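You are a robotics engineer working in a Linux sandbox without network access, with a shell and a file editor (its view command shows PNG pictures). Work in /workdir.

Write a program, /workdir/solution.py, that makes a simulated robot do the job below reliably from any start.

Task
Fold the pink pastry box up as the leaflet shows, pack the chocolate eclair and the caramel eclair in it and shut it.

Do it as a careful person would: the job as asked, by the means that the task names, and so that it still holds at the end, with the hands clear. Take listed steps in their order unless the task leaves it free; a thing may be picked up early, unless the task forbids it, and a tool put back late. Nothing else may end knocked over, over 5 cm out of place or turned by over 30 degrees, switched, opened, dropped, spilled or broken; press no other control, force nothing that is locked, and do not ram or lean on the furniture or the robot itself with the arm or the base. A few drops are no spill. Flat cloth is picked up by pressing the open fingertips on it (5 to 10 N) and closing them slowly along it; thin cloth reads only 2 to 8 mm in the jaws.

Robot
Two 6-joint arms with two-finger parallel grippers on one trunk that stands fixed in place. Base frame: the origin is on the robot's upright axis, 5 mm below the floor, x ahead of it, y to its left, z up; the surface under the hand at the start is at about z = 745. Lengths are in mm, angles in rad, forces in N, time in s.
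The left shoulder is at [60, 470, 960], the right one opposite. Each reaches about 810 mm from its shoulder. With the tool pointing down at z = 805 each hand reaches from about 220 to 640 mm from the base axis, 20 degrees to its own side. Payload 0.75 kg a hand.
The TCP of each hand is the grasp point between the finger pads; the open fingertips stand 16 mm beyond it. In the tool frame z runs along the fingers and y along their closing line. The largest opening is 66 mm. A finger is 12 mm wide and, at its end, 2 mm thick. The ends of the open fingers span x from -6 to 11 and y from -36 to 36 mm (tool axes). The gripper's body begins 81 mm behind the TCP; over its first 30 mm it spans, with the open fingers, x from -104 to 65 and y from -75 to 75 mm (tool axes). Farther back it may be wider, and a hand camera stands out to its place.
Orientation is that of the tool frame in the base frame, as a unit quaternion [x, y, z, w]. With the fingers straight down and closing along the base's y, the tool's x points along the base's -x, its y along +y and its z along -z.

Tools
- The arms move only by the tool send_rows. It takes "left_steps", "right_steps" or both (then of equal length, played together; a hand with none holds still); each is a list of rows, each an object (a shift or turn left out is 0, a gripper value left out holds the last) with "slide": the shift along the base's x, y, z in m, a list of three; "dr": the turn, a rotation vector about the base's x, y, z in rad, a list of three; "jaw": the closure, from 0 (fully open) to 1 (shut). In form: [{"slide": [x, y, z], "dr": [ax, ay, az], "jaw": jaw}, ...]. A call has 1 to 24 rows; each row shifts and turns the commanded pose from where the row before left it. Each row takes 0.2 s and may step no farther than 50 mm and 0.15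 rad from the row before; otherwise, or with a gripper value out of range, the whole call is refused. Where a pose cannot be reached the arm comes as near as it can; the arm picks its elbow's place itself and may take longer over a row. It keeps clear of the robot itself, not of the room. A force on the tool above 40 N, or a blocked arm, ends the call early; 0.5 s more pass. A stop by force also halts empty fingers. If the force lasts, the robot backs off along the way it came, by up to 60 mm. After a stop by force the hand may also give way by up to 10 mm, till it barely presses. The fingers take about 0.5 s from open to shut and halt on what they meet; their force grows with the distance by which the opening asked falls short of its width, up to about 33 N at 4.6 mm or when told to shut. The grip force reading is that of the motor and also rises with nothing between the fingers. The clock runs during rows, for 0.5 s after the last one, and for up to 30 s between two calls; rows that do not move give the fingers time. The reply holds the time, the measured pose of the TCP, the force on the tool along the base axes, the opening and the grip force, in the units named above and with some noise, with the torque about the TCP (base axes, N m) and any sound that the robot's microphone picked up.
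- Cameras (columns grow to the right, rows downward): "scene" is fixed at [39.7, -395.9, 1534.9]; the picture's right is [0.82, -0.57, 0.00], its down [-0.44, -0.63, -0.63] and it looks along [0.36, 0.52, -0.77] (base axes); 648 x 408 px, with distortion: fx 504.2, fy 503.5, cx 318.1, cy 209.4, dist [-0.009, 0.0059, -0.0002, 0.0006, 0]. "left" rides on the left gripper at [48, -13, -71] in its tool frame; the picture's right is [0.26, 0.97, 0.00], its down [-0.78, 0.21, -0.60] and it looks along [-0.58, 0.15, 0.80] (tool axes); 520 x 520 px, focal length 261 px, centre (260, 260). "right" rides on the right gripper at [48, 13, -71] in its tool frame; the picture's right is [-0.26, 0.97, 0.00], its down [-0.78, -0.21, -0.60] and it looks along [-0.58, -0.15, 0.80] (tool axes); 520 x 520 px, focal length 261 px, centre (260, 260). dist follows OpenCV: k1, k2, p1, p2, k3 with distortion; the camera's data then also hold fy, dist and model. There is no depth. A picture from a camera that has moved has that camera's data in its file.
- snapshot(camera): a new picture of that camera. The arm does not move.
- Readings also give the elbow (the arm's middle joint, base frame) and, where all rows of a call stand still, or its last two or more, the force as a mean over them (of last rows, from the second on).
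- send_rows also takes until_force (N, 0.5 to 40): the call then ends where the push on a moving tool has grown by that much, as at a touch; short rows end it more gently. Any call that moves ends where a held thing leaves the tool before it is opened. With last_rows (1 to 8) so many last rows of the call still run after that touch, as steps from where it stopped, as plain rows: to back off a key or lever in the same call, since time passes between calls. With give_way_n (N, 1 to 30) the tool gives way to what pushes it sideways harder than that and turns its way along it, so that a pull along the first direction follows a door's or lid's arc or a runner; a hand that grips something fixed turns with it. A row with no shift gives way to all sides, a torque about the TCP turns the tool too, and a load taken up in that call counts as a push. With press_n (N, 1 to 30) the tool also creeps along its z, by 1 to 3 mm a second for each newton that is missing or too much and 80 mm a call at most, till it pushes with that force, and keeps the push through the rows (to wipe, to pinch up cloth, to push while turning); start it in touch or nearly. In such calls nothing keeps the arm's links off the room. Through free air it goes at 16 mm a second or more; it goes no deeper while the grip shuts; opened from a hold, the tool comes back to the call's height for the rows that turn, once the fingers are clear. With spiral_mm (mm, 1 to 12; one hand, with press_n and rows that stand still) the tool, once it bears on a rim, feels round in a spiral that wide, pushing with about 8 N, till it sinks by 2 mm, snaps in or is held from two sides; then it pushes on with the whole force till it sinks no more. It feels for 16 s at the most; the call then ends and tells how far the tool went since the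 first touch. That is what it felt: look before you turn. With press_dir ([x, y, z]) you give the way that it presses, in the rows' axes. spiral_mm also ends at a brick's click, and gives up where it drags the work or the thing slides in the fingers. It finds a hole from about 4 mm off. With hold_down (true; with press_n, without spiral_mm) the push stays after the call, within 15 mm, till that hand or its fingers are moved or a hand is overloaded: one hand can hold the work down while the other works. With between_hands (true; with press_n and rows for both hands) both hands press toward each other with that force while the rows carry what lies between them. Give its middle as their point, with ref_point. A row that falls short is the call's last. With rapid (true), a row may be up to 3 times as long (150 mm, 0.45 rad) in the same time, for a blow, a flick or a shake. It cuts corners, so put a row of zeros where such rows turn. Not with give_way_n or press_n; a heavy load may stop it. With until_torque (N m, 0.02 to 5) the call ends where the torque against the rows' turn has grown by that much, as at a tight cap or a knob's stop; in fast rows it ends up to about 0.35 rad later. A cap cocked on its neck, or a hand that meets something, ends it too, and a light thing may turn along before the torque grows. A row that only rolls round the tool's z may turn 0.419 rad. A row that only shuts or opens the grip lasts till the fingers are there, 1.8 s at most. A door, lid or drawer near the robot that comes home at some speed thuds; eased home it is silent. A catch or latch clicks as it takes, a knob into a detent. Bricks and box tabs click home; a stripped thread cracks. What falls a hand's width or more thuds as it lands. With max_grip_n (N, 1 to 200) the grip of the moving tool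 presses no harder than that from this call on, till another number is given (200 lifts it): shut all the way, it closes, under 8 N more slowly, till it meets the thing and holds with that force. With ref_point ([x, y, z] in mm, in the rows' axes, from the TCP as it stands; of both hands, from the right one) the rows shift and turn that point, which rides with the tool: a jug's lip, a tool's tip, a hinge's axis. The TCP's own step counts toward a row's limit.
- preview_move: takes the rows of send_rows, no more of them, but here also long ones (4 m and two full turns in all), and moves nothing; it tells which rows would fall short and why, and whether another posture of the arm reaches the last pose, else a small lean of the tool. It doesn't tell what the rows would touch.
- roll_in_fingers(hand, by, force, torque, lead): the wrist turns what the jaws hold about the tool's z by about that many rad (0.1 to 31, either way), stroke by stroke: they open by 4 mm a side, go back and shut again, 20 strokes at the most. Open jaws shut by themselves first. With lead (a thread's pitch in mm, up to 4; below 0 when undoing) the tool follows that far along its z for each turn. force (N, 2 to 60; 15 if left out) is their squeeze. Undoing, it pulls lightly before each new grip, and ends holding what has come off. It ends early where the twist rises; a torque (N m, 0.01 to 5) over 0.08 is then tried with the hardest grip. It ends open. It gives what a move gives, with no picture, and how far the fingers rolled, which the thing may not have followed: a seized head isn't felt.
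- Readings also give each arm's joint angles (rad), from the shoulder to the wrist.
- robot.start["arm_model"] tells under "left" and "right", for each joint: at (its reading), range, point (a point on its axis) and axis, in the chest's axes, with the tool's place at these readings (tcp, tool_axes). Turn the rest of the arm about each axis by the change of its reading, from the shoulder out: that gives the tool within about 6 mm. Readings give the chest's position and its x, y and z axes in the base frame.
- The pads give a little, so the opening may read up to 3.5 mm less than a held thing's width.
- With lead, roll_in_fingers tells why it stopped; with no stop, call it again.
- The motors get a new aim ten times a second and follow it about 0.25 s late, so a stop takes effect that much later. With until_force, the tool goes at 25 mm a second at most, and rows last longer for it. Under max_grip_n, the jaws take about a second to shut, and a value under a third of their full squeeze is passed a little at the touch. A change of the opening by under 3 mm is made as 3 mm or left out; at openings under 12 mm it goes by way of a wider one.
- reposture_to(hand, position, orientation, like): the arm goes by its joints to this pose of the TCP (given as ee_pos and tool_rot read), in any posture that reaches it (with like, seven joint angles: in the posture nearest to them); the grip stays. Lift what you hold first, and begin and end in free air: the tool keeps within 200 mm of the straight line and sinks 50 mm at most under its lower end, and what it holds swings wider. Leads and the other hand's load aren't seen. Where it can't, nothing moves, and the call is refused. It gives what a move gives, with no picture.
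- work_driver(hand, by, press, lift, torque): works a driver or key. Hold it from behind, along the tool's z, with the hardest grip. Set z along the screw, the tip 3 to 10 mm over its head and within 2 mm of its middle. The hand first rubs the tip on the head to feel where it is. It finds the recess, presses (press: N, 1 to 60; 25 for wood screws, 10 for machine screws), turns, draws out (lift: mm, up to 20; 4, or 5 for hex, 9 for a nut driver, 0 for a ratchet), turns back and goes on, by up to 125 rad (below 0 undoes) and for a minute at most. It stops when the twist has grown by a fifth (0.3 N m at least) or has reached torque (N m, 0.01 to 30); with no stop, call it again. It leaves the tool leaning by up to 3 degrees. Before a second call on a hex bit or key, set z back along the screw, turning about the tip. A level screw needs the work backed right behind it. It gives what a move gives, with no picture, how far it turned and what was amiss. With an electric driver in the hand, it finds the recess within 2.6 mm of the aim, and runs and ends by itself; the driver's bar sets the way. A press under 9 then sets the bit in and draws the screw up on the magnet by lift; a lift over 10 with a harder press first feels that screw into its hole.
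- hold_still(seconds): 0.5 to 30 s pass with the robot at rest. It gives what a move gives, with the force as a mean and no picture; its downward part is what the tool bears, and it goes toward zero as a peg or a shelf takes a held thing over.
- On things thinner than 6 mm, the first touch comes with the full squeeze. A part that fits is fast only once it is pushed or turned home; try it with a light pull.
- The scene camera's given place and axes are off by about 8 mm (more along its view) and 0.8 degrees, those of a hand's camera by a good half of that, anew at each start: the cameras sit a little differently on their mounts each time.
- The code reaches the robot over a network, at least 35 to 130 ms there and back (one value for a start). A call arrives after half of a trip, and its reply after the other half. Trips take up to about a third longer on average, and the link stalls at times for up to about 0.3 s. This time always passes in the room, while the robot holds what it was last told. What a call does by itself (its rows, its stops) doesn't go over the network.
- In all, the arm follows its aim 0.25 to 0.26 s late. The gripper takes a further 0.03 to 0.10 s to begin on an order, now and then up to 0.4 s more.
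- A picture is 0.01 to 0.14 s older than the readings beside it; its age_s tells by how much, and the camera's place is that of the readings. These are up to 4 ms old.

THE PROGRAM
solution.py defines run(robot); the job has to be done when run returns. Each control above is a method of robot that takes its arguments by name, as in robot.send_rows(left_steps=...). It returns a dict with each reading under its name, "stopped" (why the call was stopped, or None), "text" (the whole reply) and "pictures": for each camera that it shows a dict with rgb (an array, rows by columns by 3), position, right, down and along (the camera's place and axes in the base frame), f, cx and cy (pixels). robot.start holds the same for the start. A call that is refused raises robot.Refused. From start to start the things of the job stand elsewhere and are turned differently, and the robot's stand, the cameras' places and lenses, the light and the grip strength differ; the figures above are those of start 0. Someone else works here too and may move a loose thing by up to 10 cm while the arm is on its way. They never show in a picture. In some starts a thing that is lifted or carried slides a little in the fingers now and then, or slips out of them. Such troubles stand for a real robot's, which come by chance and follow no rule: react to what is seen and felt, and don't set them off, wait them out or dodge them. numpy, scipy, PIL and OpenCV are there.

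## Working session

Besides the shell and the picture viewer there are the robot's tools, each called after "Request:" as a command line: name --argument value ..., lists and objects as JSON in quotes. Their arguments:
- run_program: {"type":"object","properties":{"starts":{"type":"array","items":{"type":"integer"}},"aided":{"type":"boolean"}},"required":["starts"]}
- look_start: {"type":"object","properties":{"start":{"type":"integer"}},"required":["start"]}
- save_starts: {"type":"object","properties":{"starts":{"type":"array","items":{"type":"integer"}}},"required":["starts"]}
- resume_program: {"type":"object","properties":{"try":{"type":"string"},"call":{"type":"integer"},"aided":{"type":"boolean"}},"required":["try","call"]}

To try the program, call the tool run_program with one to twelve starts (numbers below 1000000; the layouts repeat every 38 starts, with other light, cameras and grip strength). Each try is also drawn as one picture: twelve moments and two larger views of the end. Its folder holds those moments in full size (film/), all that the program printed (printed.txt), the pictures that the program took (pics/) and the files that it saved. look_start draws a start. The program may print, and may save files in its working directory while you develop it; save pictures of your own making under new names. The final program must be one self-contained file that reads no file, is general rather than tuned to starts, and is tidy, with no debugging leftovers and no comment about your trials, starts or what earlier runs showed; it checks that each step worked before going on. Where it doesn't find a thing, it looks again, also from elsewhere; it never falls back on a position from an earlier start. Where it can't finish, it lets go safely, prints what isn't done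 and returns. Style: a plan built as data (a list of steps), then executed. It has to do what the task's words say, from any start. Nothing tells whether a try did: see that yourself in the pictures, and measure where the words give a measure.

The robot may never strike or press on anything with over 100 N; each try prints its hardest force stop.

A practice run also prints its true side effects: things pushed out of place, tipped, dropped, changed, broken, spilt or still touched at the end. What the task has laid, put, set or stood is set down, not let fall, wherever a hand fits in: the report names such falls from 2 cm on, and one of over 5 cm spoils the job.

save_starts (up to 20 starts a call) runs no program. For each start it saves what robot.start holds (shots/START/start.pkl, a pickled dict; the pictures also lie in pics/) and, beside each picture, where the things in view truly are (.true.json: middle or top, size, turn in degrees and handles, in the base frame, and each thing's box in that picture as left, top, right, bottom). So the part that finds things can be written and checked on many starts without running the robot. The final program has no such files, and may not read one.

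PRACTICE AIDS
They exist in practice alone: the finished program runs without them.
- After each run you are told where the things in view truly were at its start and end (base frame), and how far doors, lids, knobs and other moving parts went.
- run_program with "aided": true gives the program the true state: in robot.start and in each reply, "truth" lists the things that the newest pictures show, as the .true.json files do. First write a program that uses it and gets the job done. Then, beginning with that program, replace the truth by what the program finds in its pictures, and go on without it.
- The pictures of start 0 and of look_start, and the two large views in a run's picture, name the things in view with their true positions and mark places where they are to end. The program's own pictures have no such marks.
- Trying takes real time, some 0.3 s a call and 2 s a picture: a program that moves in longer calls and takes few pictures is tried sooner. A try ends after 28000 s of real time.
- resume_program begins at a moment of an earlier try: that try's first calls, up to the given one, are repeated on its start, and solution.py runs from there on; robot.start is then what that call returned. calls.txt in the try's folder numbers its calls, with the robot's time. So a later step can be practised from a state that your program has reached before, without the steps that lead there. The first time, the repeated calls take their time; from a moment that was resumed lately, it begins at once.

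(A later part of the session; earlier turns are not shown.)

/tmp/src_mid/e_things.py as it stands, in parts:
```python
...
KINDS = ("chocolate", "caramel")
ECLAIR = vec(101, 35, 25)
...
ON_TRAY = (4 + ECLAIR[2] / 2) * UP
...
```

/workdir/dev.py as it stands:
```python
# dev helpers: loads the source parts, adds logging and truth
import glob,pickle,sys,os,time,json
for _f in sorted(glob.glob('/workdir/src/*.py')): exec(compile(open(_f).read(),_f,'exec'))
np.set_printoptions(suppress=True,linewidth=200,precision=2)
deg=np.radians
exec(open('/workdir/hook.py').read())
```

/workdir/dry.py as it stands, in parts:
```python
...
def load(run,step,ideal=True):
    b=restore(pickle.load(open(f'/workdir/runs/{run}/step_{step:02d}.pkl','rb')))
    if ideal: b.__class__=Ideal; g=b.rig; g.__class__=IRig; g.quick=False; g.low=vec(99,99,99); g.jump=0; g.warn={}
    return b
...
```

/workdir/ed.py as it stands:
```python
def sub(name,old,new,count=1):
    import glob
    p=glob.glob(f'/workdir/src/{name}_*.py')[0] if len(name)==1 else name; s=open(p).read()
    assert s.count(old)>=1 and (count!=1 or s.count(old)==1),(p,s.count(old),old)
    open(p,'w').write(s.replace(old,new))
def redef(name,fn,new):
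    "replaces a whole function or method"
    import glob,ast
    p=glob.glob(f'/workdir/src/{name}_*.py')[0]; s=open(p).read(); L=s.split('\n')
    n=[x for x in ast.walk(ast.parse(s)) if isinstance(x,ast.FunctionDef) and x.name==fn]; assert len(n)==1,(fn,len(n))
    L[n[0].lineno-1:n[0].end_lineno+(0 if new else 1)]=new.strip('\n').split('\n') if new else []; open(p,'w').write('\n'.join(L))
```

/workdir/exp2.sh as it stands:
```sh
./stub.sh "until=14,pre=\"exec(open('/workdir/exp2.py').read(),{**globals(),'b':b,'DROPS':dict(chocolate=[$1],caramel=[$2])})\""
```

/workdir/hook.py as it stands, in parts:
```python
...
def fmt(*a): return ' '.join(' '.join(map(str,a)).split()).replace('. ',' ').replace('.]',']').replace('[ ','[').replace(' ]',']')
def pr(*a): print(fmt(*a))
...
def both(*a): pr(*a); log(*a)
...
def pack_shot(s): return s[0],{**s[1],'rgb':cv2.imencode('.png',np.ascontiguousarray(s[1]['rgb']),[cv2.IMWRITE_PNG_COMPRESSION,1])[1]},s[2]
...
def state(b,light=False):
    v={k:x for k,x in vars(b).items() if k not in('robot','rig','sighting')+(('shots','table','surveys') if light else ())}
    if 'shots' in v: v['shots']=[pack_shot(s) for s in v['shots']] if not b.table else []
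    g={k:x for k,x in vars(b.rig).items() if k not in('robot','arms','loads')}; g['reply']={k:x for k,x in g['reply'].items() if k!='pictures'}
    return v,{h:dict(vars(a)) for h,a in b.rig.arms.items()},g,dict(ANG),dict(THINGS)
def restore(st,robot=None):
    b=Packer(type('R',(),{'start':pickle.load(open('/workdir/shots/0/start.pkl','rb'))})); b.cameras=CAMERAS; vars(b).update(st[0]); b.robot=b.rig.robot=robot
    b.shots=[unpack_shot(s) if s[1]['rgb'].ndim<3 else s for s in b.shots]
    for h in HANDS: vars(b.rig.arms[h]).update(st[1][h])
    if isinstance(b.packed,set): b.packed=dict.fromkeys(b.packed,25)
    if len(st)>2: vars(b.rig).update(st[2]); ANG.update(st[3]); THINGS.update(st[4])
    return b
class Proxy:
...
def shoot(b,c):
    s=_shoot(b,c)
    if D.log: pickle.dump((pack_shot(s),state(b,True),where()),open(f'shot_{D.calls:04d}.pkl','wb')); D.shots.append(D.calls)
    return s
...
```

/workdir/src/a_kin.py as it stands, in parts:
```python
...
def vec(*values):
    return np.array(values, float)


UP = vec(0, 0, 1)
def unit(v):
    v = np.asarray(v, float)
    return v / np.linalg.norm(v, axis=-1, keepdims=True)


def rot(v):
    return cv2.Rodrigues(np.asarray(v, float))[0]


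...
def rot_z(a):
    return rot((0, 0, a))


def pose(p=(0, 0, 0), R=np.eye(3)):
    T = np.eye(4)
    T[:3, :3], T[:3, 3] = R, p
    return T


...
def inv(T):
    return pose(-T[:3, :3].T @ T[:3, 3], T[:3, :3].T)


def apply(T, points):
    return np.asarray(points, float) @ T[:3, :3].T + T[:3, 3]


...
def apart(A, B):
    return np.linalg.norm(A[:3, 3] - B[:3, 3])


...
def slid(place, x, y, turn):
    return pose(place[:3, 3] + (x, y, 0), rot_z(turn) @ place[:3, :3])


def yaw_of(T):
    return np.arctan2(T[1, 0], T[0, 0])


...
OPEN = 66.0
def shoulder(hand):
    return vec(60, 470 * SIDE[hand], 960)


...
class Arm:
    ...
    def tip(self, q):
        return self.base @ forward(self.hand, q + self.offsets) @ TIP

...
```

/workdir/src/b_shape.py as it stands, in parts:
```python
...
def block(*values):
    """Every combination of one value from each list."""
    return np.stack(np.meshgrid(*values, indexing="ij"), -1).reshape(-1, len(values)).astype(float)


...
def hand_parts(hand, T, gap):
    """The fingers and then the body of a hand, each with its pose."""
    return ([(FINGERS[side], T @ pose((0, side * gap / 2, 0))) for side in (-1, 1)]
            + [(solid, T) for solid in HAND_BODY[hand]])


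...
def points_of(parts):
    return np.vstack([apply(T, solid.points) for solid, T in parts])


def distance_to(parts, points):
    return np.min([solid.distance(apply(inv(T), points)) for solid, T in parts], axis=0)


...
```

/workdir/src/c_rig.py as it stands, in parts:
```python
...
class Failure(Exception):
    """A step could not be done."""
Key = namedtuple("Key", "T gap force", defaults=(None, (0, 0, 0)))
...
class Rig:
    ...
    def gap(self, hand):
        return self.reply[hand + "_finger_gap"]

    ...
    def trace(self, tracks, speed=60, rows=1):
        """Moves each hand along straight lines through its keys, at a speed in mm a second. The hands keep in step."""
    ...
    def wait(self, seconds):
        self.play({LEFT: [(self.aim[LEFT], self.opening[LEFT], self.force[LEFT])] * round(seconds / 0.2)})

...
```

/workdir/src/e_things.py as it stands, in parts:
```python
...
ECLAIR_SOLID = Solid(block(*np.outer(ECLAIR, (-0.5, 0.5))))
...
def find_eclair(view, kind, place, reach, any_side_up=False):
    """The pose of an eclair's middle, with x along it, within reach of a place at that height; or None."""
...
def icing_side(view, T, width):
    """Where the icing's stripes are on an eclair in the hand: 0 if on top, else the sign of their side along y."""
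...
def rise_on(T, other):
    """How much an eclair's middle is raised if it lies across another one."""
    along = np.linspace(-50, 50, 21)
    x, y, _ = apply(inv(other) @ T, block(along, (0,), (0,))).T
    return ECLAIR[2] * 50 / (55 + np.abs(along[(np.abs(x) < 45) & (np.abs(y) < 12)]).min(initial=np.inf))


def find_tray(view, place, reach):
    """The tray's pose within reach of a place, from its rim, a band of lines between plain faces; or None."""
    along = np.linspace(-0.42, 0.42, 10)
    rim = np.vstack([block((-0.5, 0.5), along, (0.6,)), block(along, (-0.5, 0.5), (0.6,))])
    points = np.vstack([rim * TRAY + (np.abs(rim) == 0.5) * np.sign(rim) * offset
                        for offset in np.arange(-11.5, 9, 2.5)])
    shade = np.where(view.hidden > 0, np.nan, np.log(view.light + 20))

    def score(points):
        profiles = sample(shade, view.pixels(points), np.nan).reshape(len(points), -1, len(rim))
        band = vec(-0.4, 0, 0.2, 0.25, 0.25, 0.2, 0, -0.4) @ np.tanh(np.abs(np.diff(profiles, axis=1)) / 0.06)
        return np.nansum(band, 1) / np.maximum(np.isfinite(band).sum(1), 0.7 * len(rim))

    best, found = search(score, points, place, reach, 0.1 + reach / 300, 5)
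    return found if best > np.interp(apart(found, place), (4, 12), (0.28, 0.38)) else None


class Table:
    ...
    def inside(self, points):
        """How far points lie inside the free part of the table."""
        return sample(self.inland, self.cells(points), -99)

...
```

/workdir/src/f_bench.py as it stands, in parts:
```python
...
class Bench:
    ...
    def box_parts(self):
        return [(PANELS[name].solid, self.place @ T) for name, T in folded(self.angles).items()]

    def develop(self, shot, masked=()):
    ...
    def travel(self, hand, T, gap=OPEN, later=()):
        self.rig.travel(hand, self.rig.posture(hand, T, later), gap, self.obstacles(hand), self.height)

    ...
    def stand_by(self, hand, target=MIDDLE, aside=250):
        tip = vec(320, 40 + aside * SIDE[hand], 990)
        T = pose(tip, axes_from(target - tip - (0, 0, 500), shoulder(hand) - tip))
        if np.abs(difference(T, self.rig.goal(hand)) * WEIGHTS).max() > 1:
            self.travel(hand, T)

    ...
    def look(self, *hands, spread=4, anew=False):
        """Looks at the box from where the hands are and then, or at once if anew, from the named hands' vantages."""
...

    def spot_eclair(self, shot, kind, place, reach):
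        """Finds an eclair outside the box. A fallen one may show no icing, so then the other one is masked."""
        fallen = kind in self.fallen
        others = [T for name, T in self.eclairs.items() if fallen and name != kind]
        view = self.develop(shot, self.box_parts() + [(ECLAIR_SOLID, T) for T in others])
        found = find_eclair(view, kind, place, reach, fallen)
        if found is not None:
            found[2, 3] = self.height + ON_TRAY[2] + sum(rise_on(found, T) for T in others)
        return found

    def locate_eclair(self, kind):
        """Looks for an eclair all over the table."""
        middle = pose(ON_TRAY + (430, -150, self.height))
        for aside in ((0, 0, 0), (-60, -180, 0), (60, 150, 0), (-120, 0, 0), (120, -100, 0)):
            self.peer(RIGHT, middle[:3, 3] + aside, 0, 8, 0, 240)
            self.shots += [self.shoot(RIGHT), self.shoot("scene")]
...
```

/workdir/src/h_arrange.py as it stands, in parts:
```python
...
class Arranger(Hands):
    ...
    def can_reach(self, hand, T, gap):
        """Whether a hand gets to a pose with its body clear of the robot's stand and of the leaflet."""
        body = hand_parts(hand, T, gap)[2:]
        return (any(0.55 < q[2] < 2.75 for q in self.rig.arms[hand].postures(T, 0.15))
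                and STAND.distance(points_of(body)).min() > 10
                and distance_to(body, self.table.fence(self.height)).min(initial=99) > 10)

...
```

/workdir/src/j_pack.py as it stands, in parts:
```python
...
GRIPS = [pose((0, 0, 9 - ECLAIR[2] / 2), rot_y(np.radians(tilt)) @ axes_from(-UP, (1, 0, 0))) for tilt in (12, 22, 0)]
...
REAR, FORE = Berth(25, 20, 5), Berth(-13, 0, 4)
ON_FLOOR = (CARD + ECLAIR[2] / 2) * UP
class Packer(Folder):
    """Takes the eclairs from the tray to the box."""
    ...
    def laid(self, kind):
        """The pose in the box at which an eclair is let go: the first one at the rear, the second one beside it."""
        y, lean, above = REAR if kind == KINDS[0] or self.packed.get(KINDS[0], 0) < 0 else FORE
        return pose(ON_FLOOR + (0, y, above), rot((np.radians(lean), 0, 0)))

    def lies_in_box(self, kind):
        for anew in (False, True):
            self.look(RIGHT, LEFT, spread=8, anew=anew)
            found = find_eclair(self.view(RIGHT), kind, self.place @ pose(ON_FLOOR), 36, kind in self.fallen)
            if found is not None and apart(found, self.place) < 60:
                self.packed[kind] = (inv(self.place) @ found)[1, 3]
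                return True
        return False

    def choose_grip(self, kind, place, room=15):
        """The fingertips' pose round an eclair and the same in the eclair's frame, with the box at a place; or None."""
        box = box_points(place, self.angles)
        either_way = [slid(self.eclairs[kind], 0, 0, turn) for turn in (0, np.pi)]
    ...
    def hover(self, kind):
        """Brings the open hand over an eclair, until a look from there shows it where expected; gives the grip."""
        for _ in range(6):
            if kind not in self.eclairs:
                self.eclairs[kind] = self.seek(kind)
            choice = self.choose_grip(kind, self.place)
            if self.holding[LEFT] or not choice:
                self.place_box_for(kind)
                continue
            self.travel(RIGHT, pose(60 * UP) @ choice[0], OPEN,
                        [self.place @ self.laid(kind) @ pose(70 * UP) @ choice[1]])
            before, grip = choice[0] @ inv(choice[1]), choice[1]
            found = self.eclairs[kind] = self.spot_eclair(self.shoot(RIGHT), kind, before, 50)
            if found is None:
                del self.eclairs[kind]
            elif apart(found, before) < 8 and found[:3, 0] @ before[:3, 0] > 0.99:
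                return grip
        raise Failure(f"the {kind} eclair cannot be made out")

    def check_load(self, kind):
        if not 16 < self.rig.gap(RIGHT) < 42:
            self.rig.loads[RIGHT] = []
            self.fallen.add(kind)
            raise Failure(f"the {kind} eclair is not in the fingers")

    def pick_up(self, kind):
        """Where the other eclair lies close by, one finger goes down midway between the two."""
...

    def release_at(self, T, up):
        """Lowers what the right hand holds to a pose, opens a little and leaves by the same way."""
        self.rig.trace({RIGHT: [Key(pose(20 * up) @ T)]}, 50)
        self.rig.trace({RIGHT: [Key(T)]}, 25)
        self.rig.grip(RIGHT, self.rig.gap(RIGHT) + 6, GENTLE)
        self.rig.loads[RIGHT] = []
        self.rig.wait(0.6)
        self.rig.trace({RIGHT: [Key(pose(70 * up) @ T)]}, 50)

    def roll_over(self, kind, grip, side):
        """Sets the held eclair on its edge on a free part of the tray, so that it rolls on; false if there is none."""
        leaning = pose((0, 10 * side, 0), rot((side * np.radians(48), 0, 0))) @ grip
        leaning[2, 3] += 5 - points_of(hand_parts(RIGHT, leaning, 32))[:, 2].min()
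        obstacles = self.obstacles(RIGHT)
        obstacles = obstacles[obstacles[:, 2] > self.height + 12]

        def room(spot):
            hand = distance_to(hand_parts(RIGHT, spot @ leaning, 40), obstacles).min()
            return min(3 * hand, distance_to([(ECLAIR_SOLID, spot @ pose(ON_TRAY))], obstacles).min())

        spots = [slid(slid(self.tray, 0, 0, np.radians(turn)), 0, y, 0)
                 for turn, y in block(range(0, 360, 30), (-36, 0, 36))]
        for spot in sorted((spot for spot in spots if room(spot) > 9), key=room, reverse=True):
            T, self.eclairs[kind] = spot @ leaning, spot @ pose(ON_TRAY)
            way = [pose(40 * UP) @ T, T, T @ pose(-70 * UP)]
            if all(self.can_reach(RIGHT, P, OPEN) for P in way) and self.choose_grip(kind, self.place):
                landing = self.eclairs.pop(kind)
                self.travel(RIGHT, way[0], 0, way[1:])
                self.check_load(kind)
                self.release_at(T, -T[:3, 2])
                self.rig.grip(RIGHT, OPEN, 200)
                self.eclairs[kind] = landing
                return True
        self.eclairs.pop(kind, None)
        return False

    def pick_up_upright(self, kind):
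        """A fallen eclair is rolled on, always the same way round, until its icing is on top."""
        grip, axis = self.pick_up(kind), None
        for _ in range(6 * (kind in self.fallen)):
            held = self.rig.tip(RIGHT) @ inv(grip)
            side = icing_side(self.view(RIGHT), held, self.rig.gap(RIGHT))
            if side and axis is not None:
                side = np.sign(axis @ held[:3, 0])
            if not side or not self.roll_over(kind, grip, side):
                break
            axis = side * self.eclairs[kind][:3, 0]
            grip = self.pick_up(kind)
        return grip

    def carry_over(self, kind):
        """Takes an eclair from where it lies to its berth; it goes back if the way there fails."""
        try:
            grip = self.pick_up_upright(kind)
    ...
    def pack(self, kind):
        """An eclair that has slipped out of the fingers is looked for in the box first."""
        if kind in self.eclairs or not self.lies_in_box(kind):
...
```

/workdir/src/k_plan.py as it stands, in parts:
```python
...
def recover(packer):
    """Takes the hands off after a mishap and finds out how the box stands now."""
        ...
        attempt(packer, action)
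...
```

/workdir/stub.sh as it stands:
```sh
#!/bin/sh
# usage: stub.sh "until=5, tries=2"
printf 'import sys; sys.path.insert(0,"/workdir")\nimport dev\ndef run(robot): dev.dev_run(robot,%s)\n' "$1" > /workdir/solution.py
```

```bash
cd /workdir && grep -n "packed" src/*.py *.py | grep -v "^solution" ; cat > t4.py <<'E'
from ed import *
redef('j','roll_over','''
    def roll_over(self, kind, grip, side):
        """Sets the held eclair on its edge on a free part of the table, so that it rolls on; false if there is none."""
        leaning = pose((0, 10 * side, 0), rot((side * np.radians(48), 0, 0))) @ grip
        leaning[2, 3] += 1 - points_of(hand_parts(RIGHT, leaning, 32))[:, 2].min()
        obstacles = self.obstacles(RIGHT)
        places = block(range(-150, 151, 30), range(-180, 181, 30), range(-180, 180, 30))
        for x, y, turn in sorted(places, key=np.linalg.norm):
            spot = pose((380 + x, y - 200, self.height), rot_z(np.radians(turn + 180 + 45 * (1 + side))))
            T, landing = spot @ leaning, spot @ pose(ON_TRAY)
            way = [pose(40 * UP) @ T, T, T @ pose(-70 * UP), landing @ grip]
            if (self.table.inside(apply(landing, ECLAIR_SOLID.points)).min() > 25
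                    and distance_to([(ECLAIR_SOLID, landing), *hand_parts(RIGHT, way[3], OPEN)], obstacles).min() > 22
                    and distance_to(hand_parts(RIGHT, T, 40), obstacles).min() > 8
                    and all(self.can_reach(RIGHT, P, OPEN) for P in way)):
                self.travel(RIGHT, way[0], 0, way[1:3])
                self.check_load(kind)
                self.release_at(T, -T[:3, 2])
                self.rig.grip(RIGHT, OPEN, 200)
                self.eclairs[kind] = landing
                return True
        return False
''')
redef('j','pick_up_upright','''
    def pick_up_upright(self, kind):
        """A fallen eclair is rolled on, always the same way round, until its icing is on top."""
        grip, axis = self.pick_up(kind), None
        for _ in range(6 if kind in self.fallen else 0):
            held = self.rig.tip(RIGHT) @ inv(grip)
            side = icing_side(self.view(RIGHT), held, self.rig.gap(RIGHT))
            if not side:
                self.fallen.remove(kind)
            elif axis is not None:
                side = np.sign(axis @ held[:3, 0])
            if not side or not self.roll_over(kind, grip, side):
                break
            axis = side * self.eclairs[kind][:3, 0]
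            grip = self.pick_up(kind)
        return grip
''')
redef('j','lies_in_box','''
    def lies_in_box(self, kind):
        for anew in (False, True):
            self.look(RIGHT, LEFT, spread=8, anew=anew)
            masked = [(ECLAIR_SOLID, self.place @ T) for other, T in self.packed.items() if other in self.fallen]
            view = self.develop(self.shoot(RIGHT), masked)
            found = find_eclair(view, kind, self.place @ pose(ON_FLOOR), 36, kind in self.fallen)
            if found is not None and apart(found, self.place) < 60:
                self.packed[kind] = inv(self.place) @ found
                return True
        return False
''')
sub('j','''REAR if kind == KINDS[0] or self.packed.get(KINDS[0], 0) < 0 else FORE''','''REAR if kind == KINDS[0] or any(T[1, 3] < 0 for T in self.packed.values()) else FORE''')
sub('/workdir/hook.py','''    if isinstance(b.packed,set): b.packed=dict.fromkeys(b.packed,25)
''','''    if isinstance(b.packed,set): b.packed=dict.fromkeys(b.packed,25)
    b.packed={k:v if np.ndim(v) else pose((0,v,14)) for k,v in b.packed.items()}
''')
E
python t4.py; cat > t1.py <<'E'
from dev import *
class Got(Exception): pass
def tv(s,h,T,*a): raise Got(T)
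Packer.travel=tv
seen=set()
for f in sorted(glob.glob('runs/06[5-9]*/step_16.pkl'))[::-1]:
    n=int(f.split('start')[1].split('/')[0])
    if n%38 in seen: continue
    seen.add(n%38); b=restore(pickle.load(open(f,'rb'))); o=[]
    for side in (-1,1):
        t=time.process_time()
        try: b.roll_over('chocolate',GRIPS[0],side); o.append('NONE')
        except Got as g: T=g.args[0]; o.append(fmt(T[:2,3].round(),T[:3,2].round(1)))
        o.append(f'{time.process_time()-t:.1f}s')
    pr(n,n%38,'tray',b.tray[:2,3].round(),'box',b.place[:2,3].round(),*o)
E
python t1.py
```

```text
src/f_bench.py:30:        self.packed = {}
src/f_bench.py:218:                    for kind in KINDS if kind not in self.packed}
src/j_pack.py:22:        y, lean, above = REAR if kind == KINDS[0] or self.packed.get(KINDS[0], 0) < 0 else FORE
src/j_pack.py:30:                self.packed[kind] = (inv(self.place) @ found)[1, 3]
arr2.py:5:A.look_at_tray=lambda s:setattr(s,'eclairs',{k:s.tray@T for k,T in s.rel.items() if k not in s.packed})
hook.py:28:    if isinstance(b.packed,set): b.packed=dict.fromkeys(b.packed,25)
227 37 tray [515 -193] box [352 2] [386 -279] [0.5 0.5 -0.7] 0.2s [361 -224] [0.5 0.5 -0.7] 0.1s
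222 32 tray [339 -274] box [351 1] [494 -189] [-0.2 0.7 -0.7] 0.8s [513 -230] [0.7 0.2 -0.7] 0.7s
203 13 tray [350 -214] box [351 0] [511 -254] [0.7 0.2 -0.7] 0.9s [513 -230] [0.7 0.2 -0.7] 0.6s
200 10 tray [388 -242] box [350 1] [410 -367] [0.2 0.7 -0.7] 1.8s [543 -350] [0.7 0.2 -0.7] 2.4s
206 16 tray [511 -186] box [351 -1] [386 -249] [0.5 0.5 -0.7] 0.0s [391 -254] [0.5 0.5 -0.7] 0.1s
205 15 tray [522 -202] box [358 -0] [391 -224] [0.7 0.2 -0.7] 0.1s [393 -200] [0.7 0.2 -0.7] 0.0s
204 14 tray [377 -213] box [351 2] [350 -337] [0.2 0.7 -0.7] 1.0s [543 -230] [0.7 0.2 -0.7] 1.1s
202 12 tray [480 -237] box [400 92] [380 -67] [0.2 0.7 -0.7] 0.2s [393 -80] [0.7 0.2 -0.7] 0.2s
201 11 tray [462 -204] box [311 21] [410 -367] [0.2 0.7 -0.7] 0.9s [416 -391] [0.5 -0.5 -0.7] 1.0s
199 9 tray [542 -239] box [403 48] [356 -189] [0.5 0.5 -0.7] 0.0s [393 -230] [0.7 0.2 -0.7] 0.0s
198 8 tray [376 -264] box [351 -2] [541 -284] [0.7 0.2 -0.7] 2.1s [543 -290] [0.7 0.2 -0.7] 1.9s
196 6 tray [343 -368] box [388 -6] [386 -189] [0.5 0.5 -0.7] 0.0s [393 -170] [0.7 0.2 -0.7] 0.0s
195 5 tray [428 -346] box [398 49] [350 -187] [0.2 0.7 -0.7] 0.0s [391 -206] [0.7 -0.2 -0.7] 0.0s
194 4 tray [466 -266] box [351 2] [320 -157] [0.2 0.7 -0.7] 0.1s [320 -157] [-0.2 0.7 -0.7] 0.5s
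188 36 tray [473 -301] box [402 50] [344 -159] [-0.2 0.7 -0.7] 0.1s [391 -146] [0.7 -0.2 -0.7] 0.2s
187 35 tray [500 -194] box [309 1] [320 -187] [0.2 0.7 -0.7] 0.1s [361 -194] [0.5 0.5 -0.7] 0.0s
186 34 tray [527 -216] box [351 1] [350 -277] [0.2 0.7 -0.7] 0.1s [391 -284] [0.5 0.5 -0.7] 0.1s
185 33 tray [518 -236] box [404 49] [344 -189] [-0.2 0.7 -0.7] 0.0s [393 -140] [0.7 0.2 -0.7] 0.1s
182 30 tray [373 -251] box [352 -0] [530 -307] [0.2 0.7 -0.7] 1.9s [541 -284] [0.5 0.5 -0.7] 1.6s
178 26 tray [316 -428] box [404 47] [440 -157] [0.2 0.7 -0.7] 0.0s [421 -164] [0.5 0.5 -0.7] 0.0s
171 19 tray [509 -185] box [349 0] [356 -219] [0.5 0.5 -0.7] 0.1s [356 -249] [0.2 0.7 -0.7] 0.2s
159 7 tray [456 -309] box [400 49] [350 -157] [0.2 0.7 -0.7] 0.0s [393 -140] [0.7 0.2 -0.7] 0.1s
155 3 tray [523 -206] box [331 -0] [391 -254] [0.7 0.2 -0.7] 0.1s [393 -260] [0.7 0.2 -0.7] 0.0s
154 2 tray [513 -191] box [353 40] NONE 1.1s NONE 1.2s
153 1 tray [510 -191] box [351 -0] NONE 1.2s NONE 1.2s
152 0 tray [456 -207] box [350 -0] [290 -217] [0.2 0.7 -0.7] 0.3s [290 -243] [0.2 -0.7 -0.7] 0.8s
145 31 tray [453 -205] box [353 -0] NONE 1.7s NONE 1.7s
143 29 tray [494 -205] box [350 -1] [380 -307] [0.2 0.7 -0.7] 0.3s [391 -284] [0.5 0.5 -0.7] 0.2s
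139 25 tray [501 -234] box [400 93] [356 -159] [0.5 0.5 -0.7] 0.1s [361 -164] [0.5 0.5 -0.7] 0.1s
138 24 tray [492 -177] box [355 -0] [339 -254] [-0.5 0.5 -0.7] 0.2s [361 -224] [0.5 0.5 -0.7] 0.1s
137 23 tray [545 -289] box [396 46] [380 -217] [0.2 0.7 -0.7] 0.0s [391 -206] [0.7 -0.2 -0.7] 0.0s
135 21 tray [347 -269] box [350 1] [513 -200] [0.7 -0.2 -0.7] 1.2s [511 -284] [0.5 0.5 -0.7] 1.3s
132 18 tray [403 -329] box [402 49] [386 -159] [0.5 0.5 -0.7] 0.0s [393 -170] [0.7 0.2 -0.7] 0.0s
```

```bash
cd /workdir && cat > t4.py <<'E'
from ed import *
sub('j','''ECLAIR_SOLID.points)).min() > 25''','''ECLAIR_SOLID.points)).min() > 12''')
sub('j','''*hand_parts(RIGHT, way[3], OPEN)], obstacles).min() > 22''','''*hand_parts(RIGHT, way[3], 44)], obstacles).min() > 14''')
sub('j','''range(-150, 151, 30), range(-180, 181, 30)''','''range(-150, 151, 25), range(-175, 176, 25)''')
E
python t4.py; python t1.py | grep -c NONE; python t1.py | grep "^15[1-4]\|^145"; cat > exp2.py <<'E'
def tell(kind,tag):
    t=THINGS[kind+' eclair']; both(tag,kind,t['centre'],t['yaw'],'tilt',t['tilt'],t['foot_top_z'],'gap',b.rig.gap(RIGHT),'#',D.calls)
_pu=Packer.pick_up; _hv=Packer.hover; _ro=Packer.roll_over
def hv(s,kind):
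    g=_hv(s,kind); tell(kind,f'   hover est {s.eclairs[kind][:3,3].round()} {np.degrees(yaw_of(s.eclairs[kind])):.0f}'); return g
def pu(s,kind):
    g=_pu(s,kind); sh=s.shoot(RIGHT); tell(kind,'   held')
    pickle.dump((pack_shot(sh),state(s,True),kind,'held',{k:dict(THINGS[k+' eclair']) for k in KINDS},g),open(f'ec_{D.calls:04d}.pkl','wb')); return g
def ro(s,kind,grip,side):
    r=_ro(s,kind,grip,side); both('   rolled',side,r); return r
Packer.pick_up,Packer.hover,Packer.roll_over=pu,hv,ro
def exp2(b,drops):
    def get(kind):
        for k in range(3):
            try: return b.pick_up_upright(kind)
            except Failure as e: both('FAIL',e,[f'{f.name}:{f.lineno}' for f in traceback.extract_tb(e.__traceback__)][1:]); recover(b); b.rig.loads[RIGHT]=[]
        raise Failure('lost')
    for kind in KINDS:
        for toward,along,turn,lean,up in drops[kind]:
            g=get(kind)
            E=HOME[kind]; o=HOME[[k for k in KINDS if k!=kind][0]]; d=unit((o[:3,3]-E[:3,3])*(1,1,0))
            if E[:3,0]@(E[:3,3]-shoulder(RIGHT))>0: E=slid(E,0,0,np.pi)
            for tn,ln in [(t,l) for t in (turn,-turn,turn/2,40,-40,80,-80) for l in (lean,-lean)]:
                T=pose(E[:3,3]+d*toward+E[:3,0]*along+up*UP,rot_z(deg(tn))@E[:3,:3]@rot((deg(ln),0,0)))@g
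                if b.can_reach(RIGHT,T,OPEN) and distance_to(hand_parts(RIGHT,T,OPEN),b.obstacles(RIGHT)).min()>5: break
            both('DROP',kind,toward,along,tn,ln,up)
            try: b.travel(RIGHT,T,0)
            except Failure as e: both(e)
            b.rig.grip(RIGHT,OPEN,200); b.rig.wait(1); b.rig.loads[RIGHT]=[]; b.fallen.add(kind); b.stand_by(RIGHT); b.shoot('scene')
            for k in KINDS: tell(k,'  lies')
        for k in range(3):
            try: b.pack(kind); tell(kind,'PACKED'); break
            except Failure as e: both('FAIL',e); recover(b)
def exp3(b,plan):
    for kind in KINDS:
        for side,n in plan[kind]:
            g=b.pick_up_upright(kind); both('TUMBLE',kind,side,n); axis=None
            for i in range(n):
                if i: g=b.pick_up(kind); side=np.sign(axis@(b.rig.tip(RIGHT)@inv(g))[:3,0])
                b.roll_over(kind,g,side,); axis=side*b.eclairs[kind][:3,0]
            b.fallen.add(kind); del b.eclairs[kind]; both('RECOVER')
        b.pack(kind); tell(kind,'PACKED')
HOME=dict(b.eclairs)
try: exp2(b,DROPS)
except Failure as e: both('END',e)
E
sh exp2.sh "(60,0,60,0,50),(0,0,0,100,105),(55,10,10,30,70),(50,0,80,30,70)" "(0,0,0,100,105),(0,0,0,-105,115),(0,0,0,90,90),(-40,0,0,50,70)"
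```

```text
1
154 2 tray [513 -191] box [353 40] [416 -269] [0.7 0.2 -0.7] 0.1s [416 -269] [0.5 0.5 -0.7] 0.1s
153 1 tray [510 -191] box [351 -0] NONE 1.7s NONE 1.7s
152 0 tray [456 -207] box [350 -0] [305 -237] [0.2 0.7 -0.7] 0.3s [336 -289] [0.2 0.7 -0.7] 1.1s
145 31 tray [453 -205] box [353 -0] [317 -300] [-0.7 0.2 -0.7] 0.9s [505 -312] [-0.2 0.7 -0.7] 1.9s
```

Request:
resume_program --try "071_start139" --call 349 --aided true

```text
start 139: the program ran to its end; ended at 902 s after 185 calls; force stops 0; side effects: chocolate eclair was dropped, not set down; chocolate eclair was let fall 10 cm into its place; picture: runs/075_start139/film.png
truly, at the start (base frame, mm): pink pastry box middle [376.0, 84.0, 748.0], turned -96.0 degrees; chocolate eclair middle [536.0, -244.0, 763.0], turned -114.0 degrees; pink pastry box inside top [380.0, 84.0, 750.0], turned -96.0 degrees; caramel eclair middle [465.0, -216.0, 763.0], turned -110.0 degrees; pink pastry box right inner wall middle [357.0, -86.0, 748.0], turned to -0.0 degrees (shut 90.0, open 0.0); pink pastry box right wall top middle [360.0, -57.0, 748.0], turned to -0.0 degrees (shut 90.0, open 0.0); white eclair tray middle [500.0, -230.0, 751.0], turned 158.0 degrees; pink pastry box right outer wall middle [364.0, -26.0, 748.0], turned to -0.0 degrees (shut 90.0, open 0.0); pink pastry box right back ear middle [442.0, -26.0, 748.0], turned to 0.0 degrees (shut 90.0, open 0.0); pink pastry box front wall middle [297.0, 93.0, 748.0], turned to 0.0 degrees (shut 90.0, open 0.0); pink pastry box right front ear middle [288.0, -9.0, 748.0], turned to -0.0 degrees (shut 90.0, open 0.0); pink pastry box right lid wing middle [522.0, -24.0, 748.0], turned to 0.0 degrees (shut 90.0, open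 0.0); pink pastry box left front ear middle [309.0, 194.0, 748.0], turned to -0.0 degrees (shut 90.0, open 0.0); pink pastry box left outer wall middle [388.0, 195.0, 748.0], turned to -0.0 degrees (shut 90.0, open 0.0); pink pastry box back wall middle [454.0, 76.0, 748.0], turned to -0.0 degrees (shut 90.0, open 0.0); pink pastry box left wall top middle [391.0, 225.0, 748.0], turned to -0.0 degrees (shut 90.0, open 0.0)
truly, at the end (base frame, mm): pink pastry box middle [394.0, 93.0, 748.0], turned -89.0 degrees; chocolate eclair middle [586.0, -166.0, 764.0], turned -65.0 degrees; pink pastry box inside top [398.0, 93.0, 750.0], turned -89.0 degrees; caramel eclair middle [465.0, -216.0, 763.0], turned -110.0 degrees; pink pastry box left lid wing middle [462.0, 185.0, 851.0], turned to 2.8 degrees (shut 90.0, open 0.0); pink pastry box left wall top middle [393.0, 173.0, 803.0], turned to 89.4 degrees (shut 90.0, open 0.0); pink pastry box left outer wall middle [393.0, 176.0, 776.0], turned to 89.5 degrees (shut 90.0, open 0.0); pink pastry box left inner wall middle [393.0, 169.0, 776.0], turned to 89.9 degrees (shut 90.0, open 0.0); pink pastry box tuck flap middle [490.0, 94.0, 918.0], turned to -0.1 degrees (shut 90.0, open 0.0); pink pastry box lid middle [464.0, 94.0, 850.0], turned to -20.4 degrees (shut 90.0, open 0.0); pink pastry box right lid wing middle [465.0, 2.0, 850.0], turned to 1.3 degrees (shut 90.0, open 0.0); pink pastry box front wall middle [342.0, 92.0, 775.0], turned to 90.1 degrees (shut 90.0, open 0.0); pink pastry box right wall top middle [395.0, 13.0, 803.0], turned to 90.3 degrees (shut 90.0, open 0.0); white eclair tray middle [500.0, -230.0, 751.0], turned 158.0 degrees; pink pastry box right outer wall middle [395.0, 9.0,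 776.0], turned to 89.5 degrees (shut 90.0, open 0.0); pink pastry box right inner wall middle [395.0, 16.0, 776.0], turned to 88.9 degrees (shut 90.0, open 0.0)
truly, parts that move: pink pastry box right inner wall turns from 90 (shut) to 0 (open) degrees: -0 at the start, -0 to 88.9 on the way, 88.9 at the end; pink pastry box right wall top turns from 90 (shut) to 0 (open) degrees: -0 at the start, -0 to 90.3 on the way, 90.3 at the end; pink pastry box right outer wall turns from 90 (shut) to 0 (open) degrees: -0 at the start, -0 to 89.5 on the way, 89.5 at the end; pink pastry box right back ear turns from 90 (shut) to 0 (open) degrees: 0 at the start, 0 to 89.4 on the way, 89.4 at the end; pink pastry box front wall turns from 90 (shut) to 0 (open) degrees: 0 at the start, 0 to 90.1 on the way, 90.1 at the end; pink pastry box right front ear turns from 90 (shut) to 0 (open) degrees: -0 at the start, -0 to 89.4 on the way, 89.4 at the end; pink pastry box right lid wing turns from 90 (shut) to 0 (open) degrees: 0 at the start, 0 to 1.3 on the way, 1.3 at the end; pink pastry box left front ear turns from 90 (shut) to 0 (open) degrees: -0 at the start, -0 to -0 on the way, -0 at the end
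```

```bash
cd /workdir && cat old/src_070/*.py > solution.py; cat runs/075_start139/out.txt | grep -v look# | cut -c1-200 | sed 's/\.0//g'
```

```text
resumed (np.float64(0.5000000000000284), '/workdir/runs/071_start139/step_15.json')
hover est [537 -242 761] -112 chocolate [536, -244, 763] -114 tilt 0 [751, 776] gap 65.7 # 360
held chocolate [537, -245, 803] -114 tilt 0 [790, 816] gap 30.4 # 365
DROP chocolate 60 0 60 0 50
lies chocolate [541, -221, 762] -73 tilt 168 [744, 780] gap 65.4 # 370
lies caramel [465, -216, 763] -110 tilt 0 [751, 776] gap 65.4 # 370
hover est [540 -217 761] -74 chocolate [541, -221, 762] -73 tilt 168 [744, 780] gap 65.4 # 375
held chocolate [540, -221, 803] -73 tilt 167 [785, 821] gap 29.4 # 380
rolled -1 True
hover est [349 -158 761] 180 chocolate [344, -155, 758] 179 tilt 168 [740, 776] gap 66 # 393
held chocolate [345, -156, 799] 179 tilt 165 [780, 818] gap 30.7 # 398
rolled -1 True
hover est [355 -155 761] 178 chocolate [351, -151, 758] 178 tilt 166 [740, 776] gap 65.4 # 410
held chocolate [351, -152, 799] 178 tilt 165 [780, 818] gap 29.4 # 415
rolled -1 True
hover est [356 -162 761] 178 chocolate [350, -159, 758] 177 tilt 166 [740, 776] gap 66 # 427
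held chocolate [349, -159, 797] 177 tilt 166 [778, 815] gap 29.4 # 432
rolled -1 True
hover est [355 -156 761] 179 chocolate [348, -152, 758] 179 tilt 166 [739, 776] gap 66 # 444
held chocolate [348, -154, 799] 179 tilt 165 [780, 818] gap 29.4 # 449
rolled -1 True
hover est [350 -157 761] 178 chocolate [346, -154, 758] 178 tilt 168 [740, 776] gap 66 # 461
held chocolate [347, -154, 797] 177 tilt 166 [778, 816] gap 29.8 # 466
rolled -1 True
hover est [355 -162 761] 178 chocolate [352, -159, 758] 177 tilt 168 [740, 776] gap 66 # 478
held chocolate [352, -162, 797] 177 tilt 166 [779, 816] gap 29.1 # 483
DROP chocolate 0 0 40 100 105
#488 stand_by:109 travel:71 travel:263 heard : thud
lies chocolate [586, -166, 764] -65 tilt 155 [739, 788] gap 66 # 489
lies caramel [465, -216, 763] -110 tilt 0 [751, 776] gap 66 # 489
FAIL the chocolate eclair is out of reach ['pick_up_upright:143', 'pu:7', 'pick_up:95', 'hv:5', 'hover:75', 'place_box_for:58']
FAIL the chocolate eclair is out of reach ['pick_up_upright:143', 'pu:7', 'pick_up:95', 'hv:5', 'hover:75', 'place_box_for:58']
FAIL the chocolate eclair is out of reach ['pick_up_upright:143', 'pu:7', 'pick_up:95', 'hv:5', 'hover:75', 'place_box_for:58']
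END lost
== 15 pack the chocolate eclair call 534 t902 at [398 90]-90
```

```bash
cd /workdir && cat > t4.py <<'E'
from ed import *
sub('j','np.radians(48)','np.radians(52)')
sub('j','''"""A fallen eclair is rolled on, always the same way round, until its icing is on top."""''','''"""A fallen eclair is rolled until its icing is on top; where a roll leaves it on its back, the other way."""''')
sub('j','''side = np.sign(axis @ held[:3, 0])''','''side = np.sign(axis @ held[:3, 0]) * (1 if self.rig.gap(RIGHT) < ECLAIR[2] + 1 else -1)''')
E
python t4.py; sh exp2.sh "(60,0,60,0,50),(55,10,10,30,70),(50,0,80,30,70),(40,0,70,-40,70)" "(-20,0,0,85,75),(-20,0,0,-85,75),(-30,0,0,95,90),(-30,0,0,75,60)"
```

```text
(no output)
```

Request:
resume_program --try "071_start139" --call 349 --aided true

```text
start 139: the program ran to its end; ended at 1138 s after 316 calls; force stops 0; side effects: chocolate eclair was dropped, not set down; chocolate eclair was let fall 5 cm into its place; picture: runs/076_start139/film.png
truly, at the start (base frame, mm): pink pastry box middle [376.0, 84.0, 748.0], turned -96.0 degrees; chocolate eclair middle [536.0, -244.0, 763.0], turned -114.0 degrees; pink pastry box inside top [380.0, 84.0, 750.0], turned -96.0 degrees; caramel eclair middle [465.0, -216.0, 763.0], turned -110.0 degrees; pink pastry box right inner wall middle [357.0, -86.0, 748.0], turned to -0.0 degrees (shut 90.0, open 0.0); pink pastry box right wall top middle [360.0, -57.0, 748.0], turned to -0.0 degrees (shut 90.0, open 0.0); white eclair tray middle [500.0, -230.0, 751.0], turned 158.0 degrees; pink pastry box right outer wall middle [364.0, -26.0, 748.0], turned to -0.0 degrees (shut 90.0, open 0.0); pink pastry box right back ear middle [442.0, -26.0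, 748.0], turned to 0.0 degrees (shut 90.0, open 0.0); pink pastry box front wall middle [297.0, 93.0, 748.0], turned to 0.0 degrees (shut 90.0, open 0.0); pink pastry box right front ear middle [288.0, -9.0, 748.0], turned to -0.0 degrees (shut 90.0, open 0.0); pink pastry box right lid wing middle [522.0, -24.0, 748.0], turned to 0.0 degrees (shut 90.0, open 0.0); pink pastry box left front ear middle [309.0, 194.0, 748.0], turned to -0.0 degrees (shut 90.0, open 0.0); pink pastry box left outer wall middle [388.0, 195.0, 748.0], turned to -0.0 degrees (shut 90.0, open 0.0); pink pastry box back wall middle [454.0, 76.0, 748.0], turned to -0.0 degrees (shut 90.0, open 0.0); pink pastry box left wall top middle [391.0, 225.0, 748.0], turned to -0.0 degrees (shut 90.0, open 0.0)
truly, at the end (base frame, mm): pink pastry box middle [394.0, 93.0, 748.0], turned -89.0 degrees; chocolate eclair middle [510.0, -235.0, 763.0], turned -42.0 degrees; pink pastry box inside top [398.0, 93.0, 750.0], turned -89.0 degrees; caramel eclair middle [445.0, -206.0, 763.0], turned -121.0 degrees; pink pastry box left lid wing middle [462.0, 185.0, 851.0], turned to 2.8 degrees (shut 90.0, open 0.0); pink pastry box left wall top middle [393.0, 173.0, 803.0], turned to 89.4 degrees (shut 90.0, open 0.0); pink pastry box left outer wall middle [393.0, 176.0, 776.0], turned to 89.5 degrees (shut 90.0, open 0.0); pink pastry box left inner wall middle [393.0, 169.0, 776.0], turned to 89.9 degrees (shut 90.0, open 0.0); pink pastry box tuck flap middle [491.0, 94.0, 918.0], turned to -0.1 degrees (shut 90.0, open 0.0); pink pastry box lid middle [464.0, 94.0, 850.0], turned to -20.4 degrees (shut 90.0, open 0.0); pink pastry box right lid wing middle [465.0, 2.0, 850.0], turned to 1.3 degrees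 (shut 90.0, open 0.0); pink pastry box front wall middle [343.0, 92.0, 775.0], turned to 90.1 degrees (shut 90.0, open 0.0); pink pastry box right wall top middle [395.0, 13.0, 803.0], turned to 90.3 degrees (shut 90.0, open 0.0); white eclair tray middle [500.0, -229.0, 751.0], turned 158.0 degrees; pink pastry box right outer wall middle [395.0, 9.0, 776.0], turned to 89.5 degrees (shut 90.0, open 0.0); pink pastry box back wall middle [446.0, 93.0, 776.0], turned to 89.3 degrees (shut 90.0, open 0.0)
truly, parts that move: pink pastry box right inner wall turns from 90 (shut) to 0 (open) degrees: -0 at the start, -0 to 88.9 on the way, 88.9 at the end; pink pastry box right wall top turns from 90 (shut) to 0 (open) degrees: -0 at the start, -0 to 90.3 on the way, 90.3 at the end; pink pastry box right outer wall turns from 90 (shut) to 0 (open) degrees: -0 at the start, -0 to 89.5 on the way, 89.5 at the end; pink pastry box right back ear turns from 90 (shut) to 0 (open) degrees: 0 at the start, 0 to 89.4 on the way, 89.4 at the end; pink pastry box front wall turns from 90 (shut) to 0 (open) degrees: 0 at the start, 0 to 90.1 on the way, 90.1 at the end; pink pastry box right front ear turns from 90 (shut) to 0 (open) degrees: -0 at the start, -0 to 89.4 on the way, 89.4 at the end; pink pastry box right lid wing turns from 90 (shut) to 0 (open) degrees: 0 at the start, 0 to 1.3 on the way, 1.3 at the end; pink pastry box left front ear turns from 90 (shut) to 0 (open) degrees: -0 at the start, -0 to 89.4 on the way, 89.4 at the end
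```

```bash
cd /workdir && cat old/src_070/*.py > solution.py; cat runs/076_start139/out.txt | grep -v look# | cut -c1-200 | sed 's/\.0//g'
```

```text
resumed (np.float64(0.5000000000000284), '/workdir/runs/071_start139/step_15.json')
hover est [538 -241 761] -114 chocolate [536, -244, 763] -114 tilt 0 [751, 776] gap 65.7 # 360
held chocolate [536, -243, 804] -114 tilt 0 [791, 816] gap 30.4 # 365
DROP chocolate 60 0 60 0 50
lies chocolate [542, -213, 762] -85 tilt 168 [744, 780] gap 66 # 370
lies caramel [465, -216, 763] -110 tilt 0 [751, 776] gap 66 # 370
hover est [542 -210 761] -86 chocolate [542, -213, 762] -85 tilt 168 [744, 780] gap 66 # 375
held chocolate [541, -214, 802] -86 tilt 167 [784, 820] gap 29.8 # 380
rolled -1 True
hover est [349 -158 761] 178 chocolate [345, -155, 758] 179 tilt 166 [739, 776] gap 65.7 # 393
held chocolate [344, -155, 799] 178 tilt 165 [780, 817] gap 29.8 # 398
rolled 1 True
hover est [400 -186 761] -118 chocolate [397, -186, 758] -119 tilt 168 [740, 776] gap 65.7 # 410
held chocolate [397, -188, 799] -120 tilt 167 [781, 817] gap 31.6 # 415
rolled -1 True
hover est [355 -152 761] 178 chocolate [351, -148, 758] 178 tilt 168 [740, 776] gap 66 # 427
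held chocolate [350, -149, 797] 178 tilt 166 [779, 815] gap 29.4 # 432
rolled 1 True
hover est [400 -191 761] -118 chocolate [398, -191, 758] -119 tilt 168 [740, 776] gap 65.7 # 444
held chocolate [401, -193, 799] -119 tilt 167 [781, 817] gap 30.1 # 449
rolled -1 True
hover est [355 -145 761] 178 chocolate [351, -143, 759] 179 tilt 159 [740, 778] gap 65.7 # 461
held chocolate [353, -142, 801] 180 tilt 170 [784, 818] gap 29.4 # 466
rolled 1 True
hover est [403 -193 761] -114 chocolate [401, -192, 758] -116 tilt 168 [740, 776] gap 66 # 478
held chocolate [404, -193, 799] -115 tilt 166 [781, 818] gap 29.4 # 483
DROP chocolate 55 10 10 30 70
lies chocolate [542, -253, 767] -135 tilt 99 [746, 787] gap 65.4 # 488
lies caramel [446, -209, 763] -126 tilt 0 [751, 776] gap 65.4 # 488
hover est [554 -251 761] -136 chocolate [542, -253, 767] -135 tilt 99 [746, 787] gap 65.4 # 495
held chocolate [543, -256, 807] -136 tilt 91 [789, 824] gap 21.7 # 500
rolled -1 True
hover est [345 -182 761] -179 chocolate [341, -182, 759] 180 tilt 0 [747, 772] gap 65.7 # 512
held chocolate [341, -183, 799] -180 tilt 0 [786, 812] gap 29.4 # 517
DROP chocolate 50 0 80 30 70
lies chocolate [509, -237, 763] -40 tilt 0 [751, 776] gap 66 # 524
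lies caramel [445, -206, 763] -121 tilt 0 [751, 776] gap 66 # 524
FAIL the chocolate eclair cannot be made out ['pick_up_upright:143', 'pu:7', 'pick_up:95', 'hv:5', 'hover:85']
hover est [508 -236 774] 137 chocolate [509, -237, 763] -40 tilt 0 [751, 776] gap 66 # 606
#610 pick_up_upright:143 pick_up:106 stopped : stopped in row 4 (right hand): the held thing left the tool; the commanded pose is now the measured one
FAIL the chocolate eclair is not in the fingers ['pick_up_upright:143', 'pu:7', 'pick_up:107', 'check_load:91']
hover est [506 -235 774] 138 chocolate [510, -236, 763] -41 tilt 0 [751, 776] gap 66 # 645
#649 pick_up_upright:143 pick_up:106 stopped : stopped in row 4 (right hand): the held thing left the tool; the commanded pose is now the measured one
FAIL the chocolate eclair is not in the fingers ['pick_up_upright:143', 'pu:7', 'pick_up:107', 'check_load:91']
END lost
== 15 pack the chocolate eclair call 665 t1138 at [398 90]-90
```

```bash
cd /workdir && cat > t4.py <<'E'
from ed import *
import re
s=open('src/e_things.py').read(); s=re.sub(r'def rise_on.*?\n\n\ndef find_tray','def find_tray',s,flags=re.S); open('src/e_things.py','w').write(s)
redef('f','spot_eclair','''
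    def spot_eclair(self, shot, kind, place, reach):
        """Finds an eclair outside the box. A fallen one may show no icing, so then the other one is masked."""
        masked = self.box_parts()
        view = self.develop(shot, masked)
        found = find_eclair(view, kind, place, reach)
        if kind in self.fallen:
            for other in set(self.eclairs) - {kind}:
                seen = find_eclair(view, other, self.eclairs[other], 24)
                self.eclairs[other] = self.eclairs[other] if seen is None else seen
                masked.append((ECLAIR_SOLID, self.eclairs[other]))
            if found is None:
                found = find_eclair(self.develop(shot, masked), kind, place, reach, any_side_up=True)
        return found
''')
redef('j','roll_over','''
    def roll_over(self, kind, grip, side):
        """Sets the held eclair on its edge on the table and strokes it over; false if there is no room for that."""
        leaning = pose((0, 20 * side, 0), rot((side * np.radians(50), 0, 0))) @ grip
        leaning[2, 3] += 2 - points_of(hand_parts(RIGHT, leaning, 32))[:, 2].min()
        stroke, obstacles = vec(0, -0.7 * side, 0.15), self.obstacles(RIGHT)
        places = block(range(-150, 151, 25), range(-175, 176, 25), range(-180, 180, 30))
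        for x, y, turn in sorted(places, key=np.linalg.norm):
            spot = pose((400 + x, y - 180, self.height), rot_z(np.radians(turn + 180 + 45 * (1 + side))))
            way = [spot @ pose(shift) @ leaning for shift in (40 * UP, 0 * UP, 70 * stroke)]
            landing = spot @ pose(ON_TRAY)
            regrip = [(ECLAIR_SOLID, landing), *hand_parts(RIGHT, landing @ grip, 44)]
            if (self.table.inside(apply(landing, ECLAIR_SOLID.points)).min() > 12
                    and distance_to(regrip, obstacles).min() > 14
                    and all(distance_to(hand_parts(RIGHT, T, 40), obstacles).min() > 8 for T in way)
                    and all(self.can_reach(RIGHT, T, OPEN) for T in way + [landing @ grip])):
                self.travel(RIGHT, way[0], 0, way[1:])
                self.check_load(kind)
                self.release_at(way[1], spot[:3, :3] @ stroke)
                self.rig.trace({RIGHT: [Key(pose(25 * UP) @ way[2])]})
                self.eclairs[kind] = landing
                return True
        return False
''')
sub('j','def release_at(self, T, up):','def release_at(self, T, away):')
sub('j','pose(20 * up) @ T','pose(20 * away) @ T')
sub('j','pose(70 * up) @ T','pose(70 * away) @ T')
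E
python t4.py; python t1.py | grep NONE;  sh exp2.sh "(60,0,60,0,50),(55,10,10,30,70),(50,0,80,30,70),(40,0,70,-40,70)" "(-20,0,0,85,75),(-20,0,0,-85,75),(-30,0,0,95,90),(-30,0,0,75,60)"
```

```text
153 1 tray [510 -191] box [351 -0] NONE 2.1s NONE 2.1s
```

Request:
resume_program --try "071_start139" --call 349 --aided true

```text
start 139: the program ran to its end; ended at 1446 s after 525 calls; force stops 0; side effects: none; picture: runs/077_start139/film.png
truly, at the start (base frame, mm): pink pastry box middle [376.0, 84.0, 748.0], turned -96.0 degrees; chocolate eclair middle [536.0, -244.0, 763.0], turned -114.0 degrees; pink pastry box inside top [380.0, 84.0, 750.0], turned -96.0 degrees; caramel eclair middle [465.0, -216.0, 763.0], turned -110.0 degrees; pink pastry box right inner wall middle [357.0, -86.0, 748.0], turned to -0.0 degrees (shut 90.0, open 0.0); pink pastry box right wall top middle [360.0, -57.0, 748.0], turned to -0.0 degrees (shut 90.0, open 0.0); white eclair tray middle [500.0, -230.0, 751.0], turned 158.0 degrees; pink pastry box right outer wall middle [364.0, -26.0, 748.0], turned to -0.0 degrees (shut 90.0, open 0.0); pink pastry box right back ear middle [442.0, -26.0, 748.0], turned to 0.0 degrees (shut 90.0, open 0.0); pink pastry box front wall middle [297.0, 93.0, 748.0], turned to 0.0 degrees (shut 90.0, open 0.0); pink pastry box right front ear middle [288.0, -9.0, 748.0], turned to -0.0 degrees (shut 90.0, open 0.0); pink pastry box right lid wing middle [522.0, -24.0, 748.0], turned to 0.0 degrees (shut 90.0, open 0.0); pink pastry box left front ear middle [309.0, 194.0, 748.0], turned to -0.0 degrees (shut 90.0, open 0.0); pink pastry box left outer wall middle [388.0, 195.0, 748.0], turned to -0.0 degrees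 (shut 90.0, open 0.0); pink pastry box back wall middle [454.0, 76.0, 748.0], turned to -0.0 degrees (shut 90.0, open 0.0); pink pastry box left wall top middle [391.0, 225.0, 748.0], turned to -0.0 degrees (shut 90.0, open 0.0)
truly, at the end (base frame, mm): pink pastry box middle [390.0, 92.0, 748.0], turned -90.0 degrees; chocolate eclair middle [422.0, 80.0, 762.0], turned 89.0 degrees; pink pastry box inside top [394.0, 92.0, 750.0], turned -90.0 degrees; caramel eclair middle [381.0, 90.0, 761.0], turned -87.0 degrees; pink pastry box lid middle [464.0, 92.0, 848.0], turned to -25.4 degrees (shut 90.0, open 0.0); pink pastry box front wall middle [338.0, 92.0, 775.0], turned to 89.3 degrees (shut 90.0, open 0.0); pink pastry box right wall top middle [389.0, 12.0, 803.0], turned to 90.3 degrees (shut 90.0, open 0.0); pink pastry box left wall top middle [390.0, 172.0, 803.0], turned to 89.4 degrees (shut 90.0, open 0.0); pink pastry box back wall middle [442.0, 92.0, 776.0], turned to 89.1 degrees (shut 90.0, open 0.0); pink pastry box right inner wall middle [389.0, 15.0, 776.0], turned to 88.9 degrees (shut 90.0, open 0.0); pink pastry box left inner wall middle [390.0, 168.0, 776.0], turned to 89.9 degrees (shut 90.0, open 0.0); pink pastry box right outer wall middle [389.0, 8.0, 776.0], turned to 89.5 degrees (shut 90.0, open 0.0); pink pastry box left outer wall middle [390.0, 175.0, 776.0], turned to 89.5 degrees (shut 90.0, open 0.0); pink pastry box left front ear middle [361.0, 172.0, 774.0], turned to 89.4 degrees (shut 90.0, open 0.0); pink pastry box right lid wing middle [464.0, 0.0, 849.0], turned to 1.2 degrees (shut 90.0, open 0.0); pink pastry box left lid wing middle [464.0, 183.0, 849.0], turned to 2.8 degrees (shut 90.0, open 0.0)
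truly, parts that move: pink pastry box right inner wall turns from 90 (shut) to 0 (open) degrees: -0 at the start, -0 to 88.9 on the way, 88.9 at the end; pink pastry box right wall top turns from 90 (shut) to 0 (open) degrees: -0 at the start, -0 to 90.3 on the way, 90.3 at the end; pink pastry box right outer wall turns from 90 (shut) to 0 (open) degrees: -0 at the start, -0 to 89.5 on the way, 89.5 at the end; pink pastry box right back ear turns from 90 (shut) to 0 (open) degrees: 0 at the start, 0 to 89.4 on the way, 89.4 at the end; pink pastry box front wall turns from 90 (shut) to 0 (open) degrees: 0 at the start, 0 to 90.1 on the way, 89.3 at the end; pink pastry box right front ear turns from 90 (shut) to 0 (open) degrees: -0 at the start, -0 to 89.4 on the way, 89.4 at the end; pink pastry box right lid wing turns from 90 (shut) to 0 (open) degrees: 0 at the start, 0 to 1.3 on the way, 1.2 at the end; pink pastry box left front ear turns from 90 (shut) to 0 (open) degrees: -0 at the start, -0 to 89.4 on the way, 89.4 at the end
```

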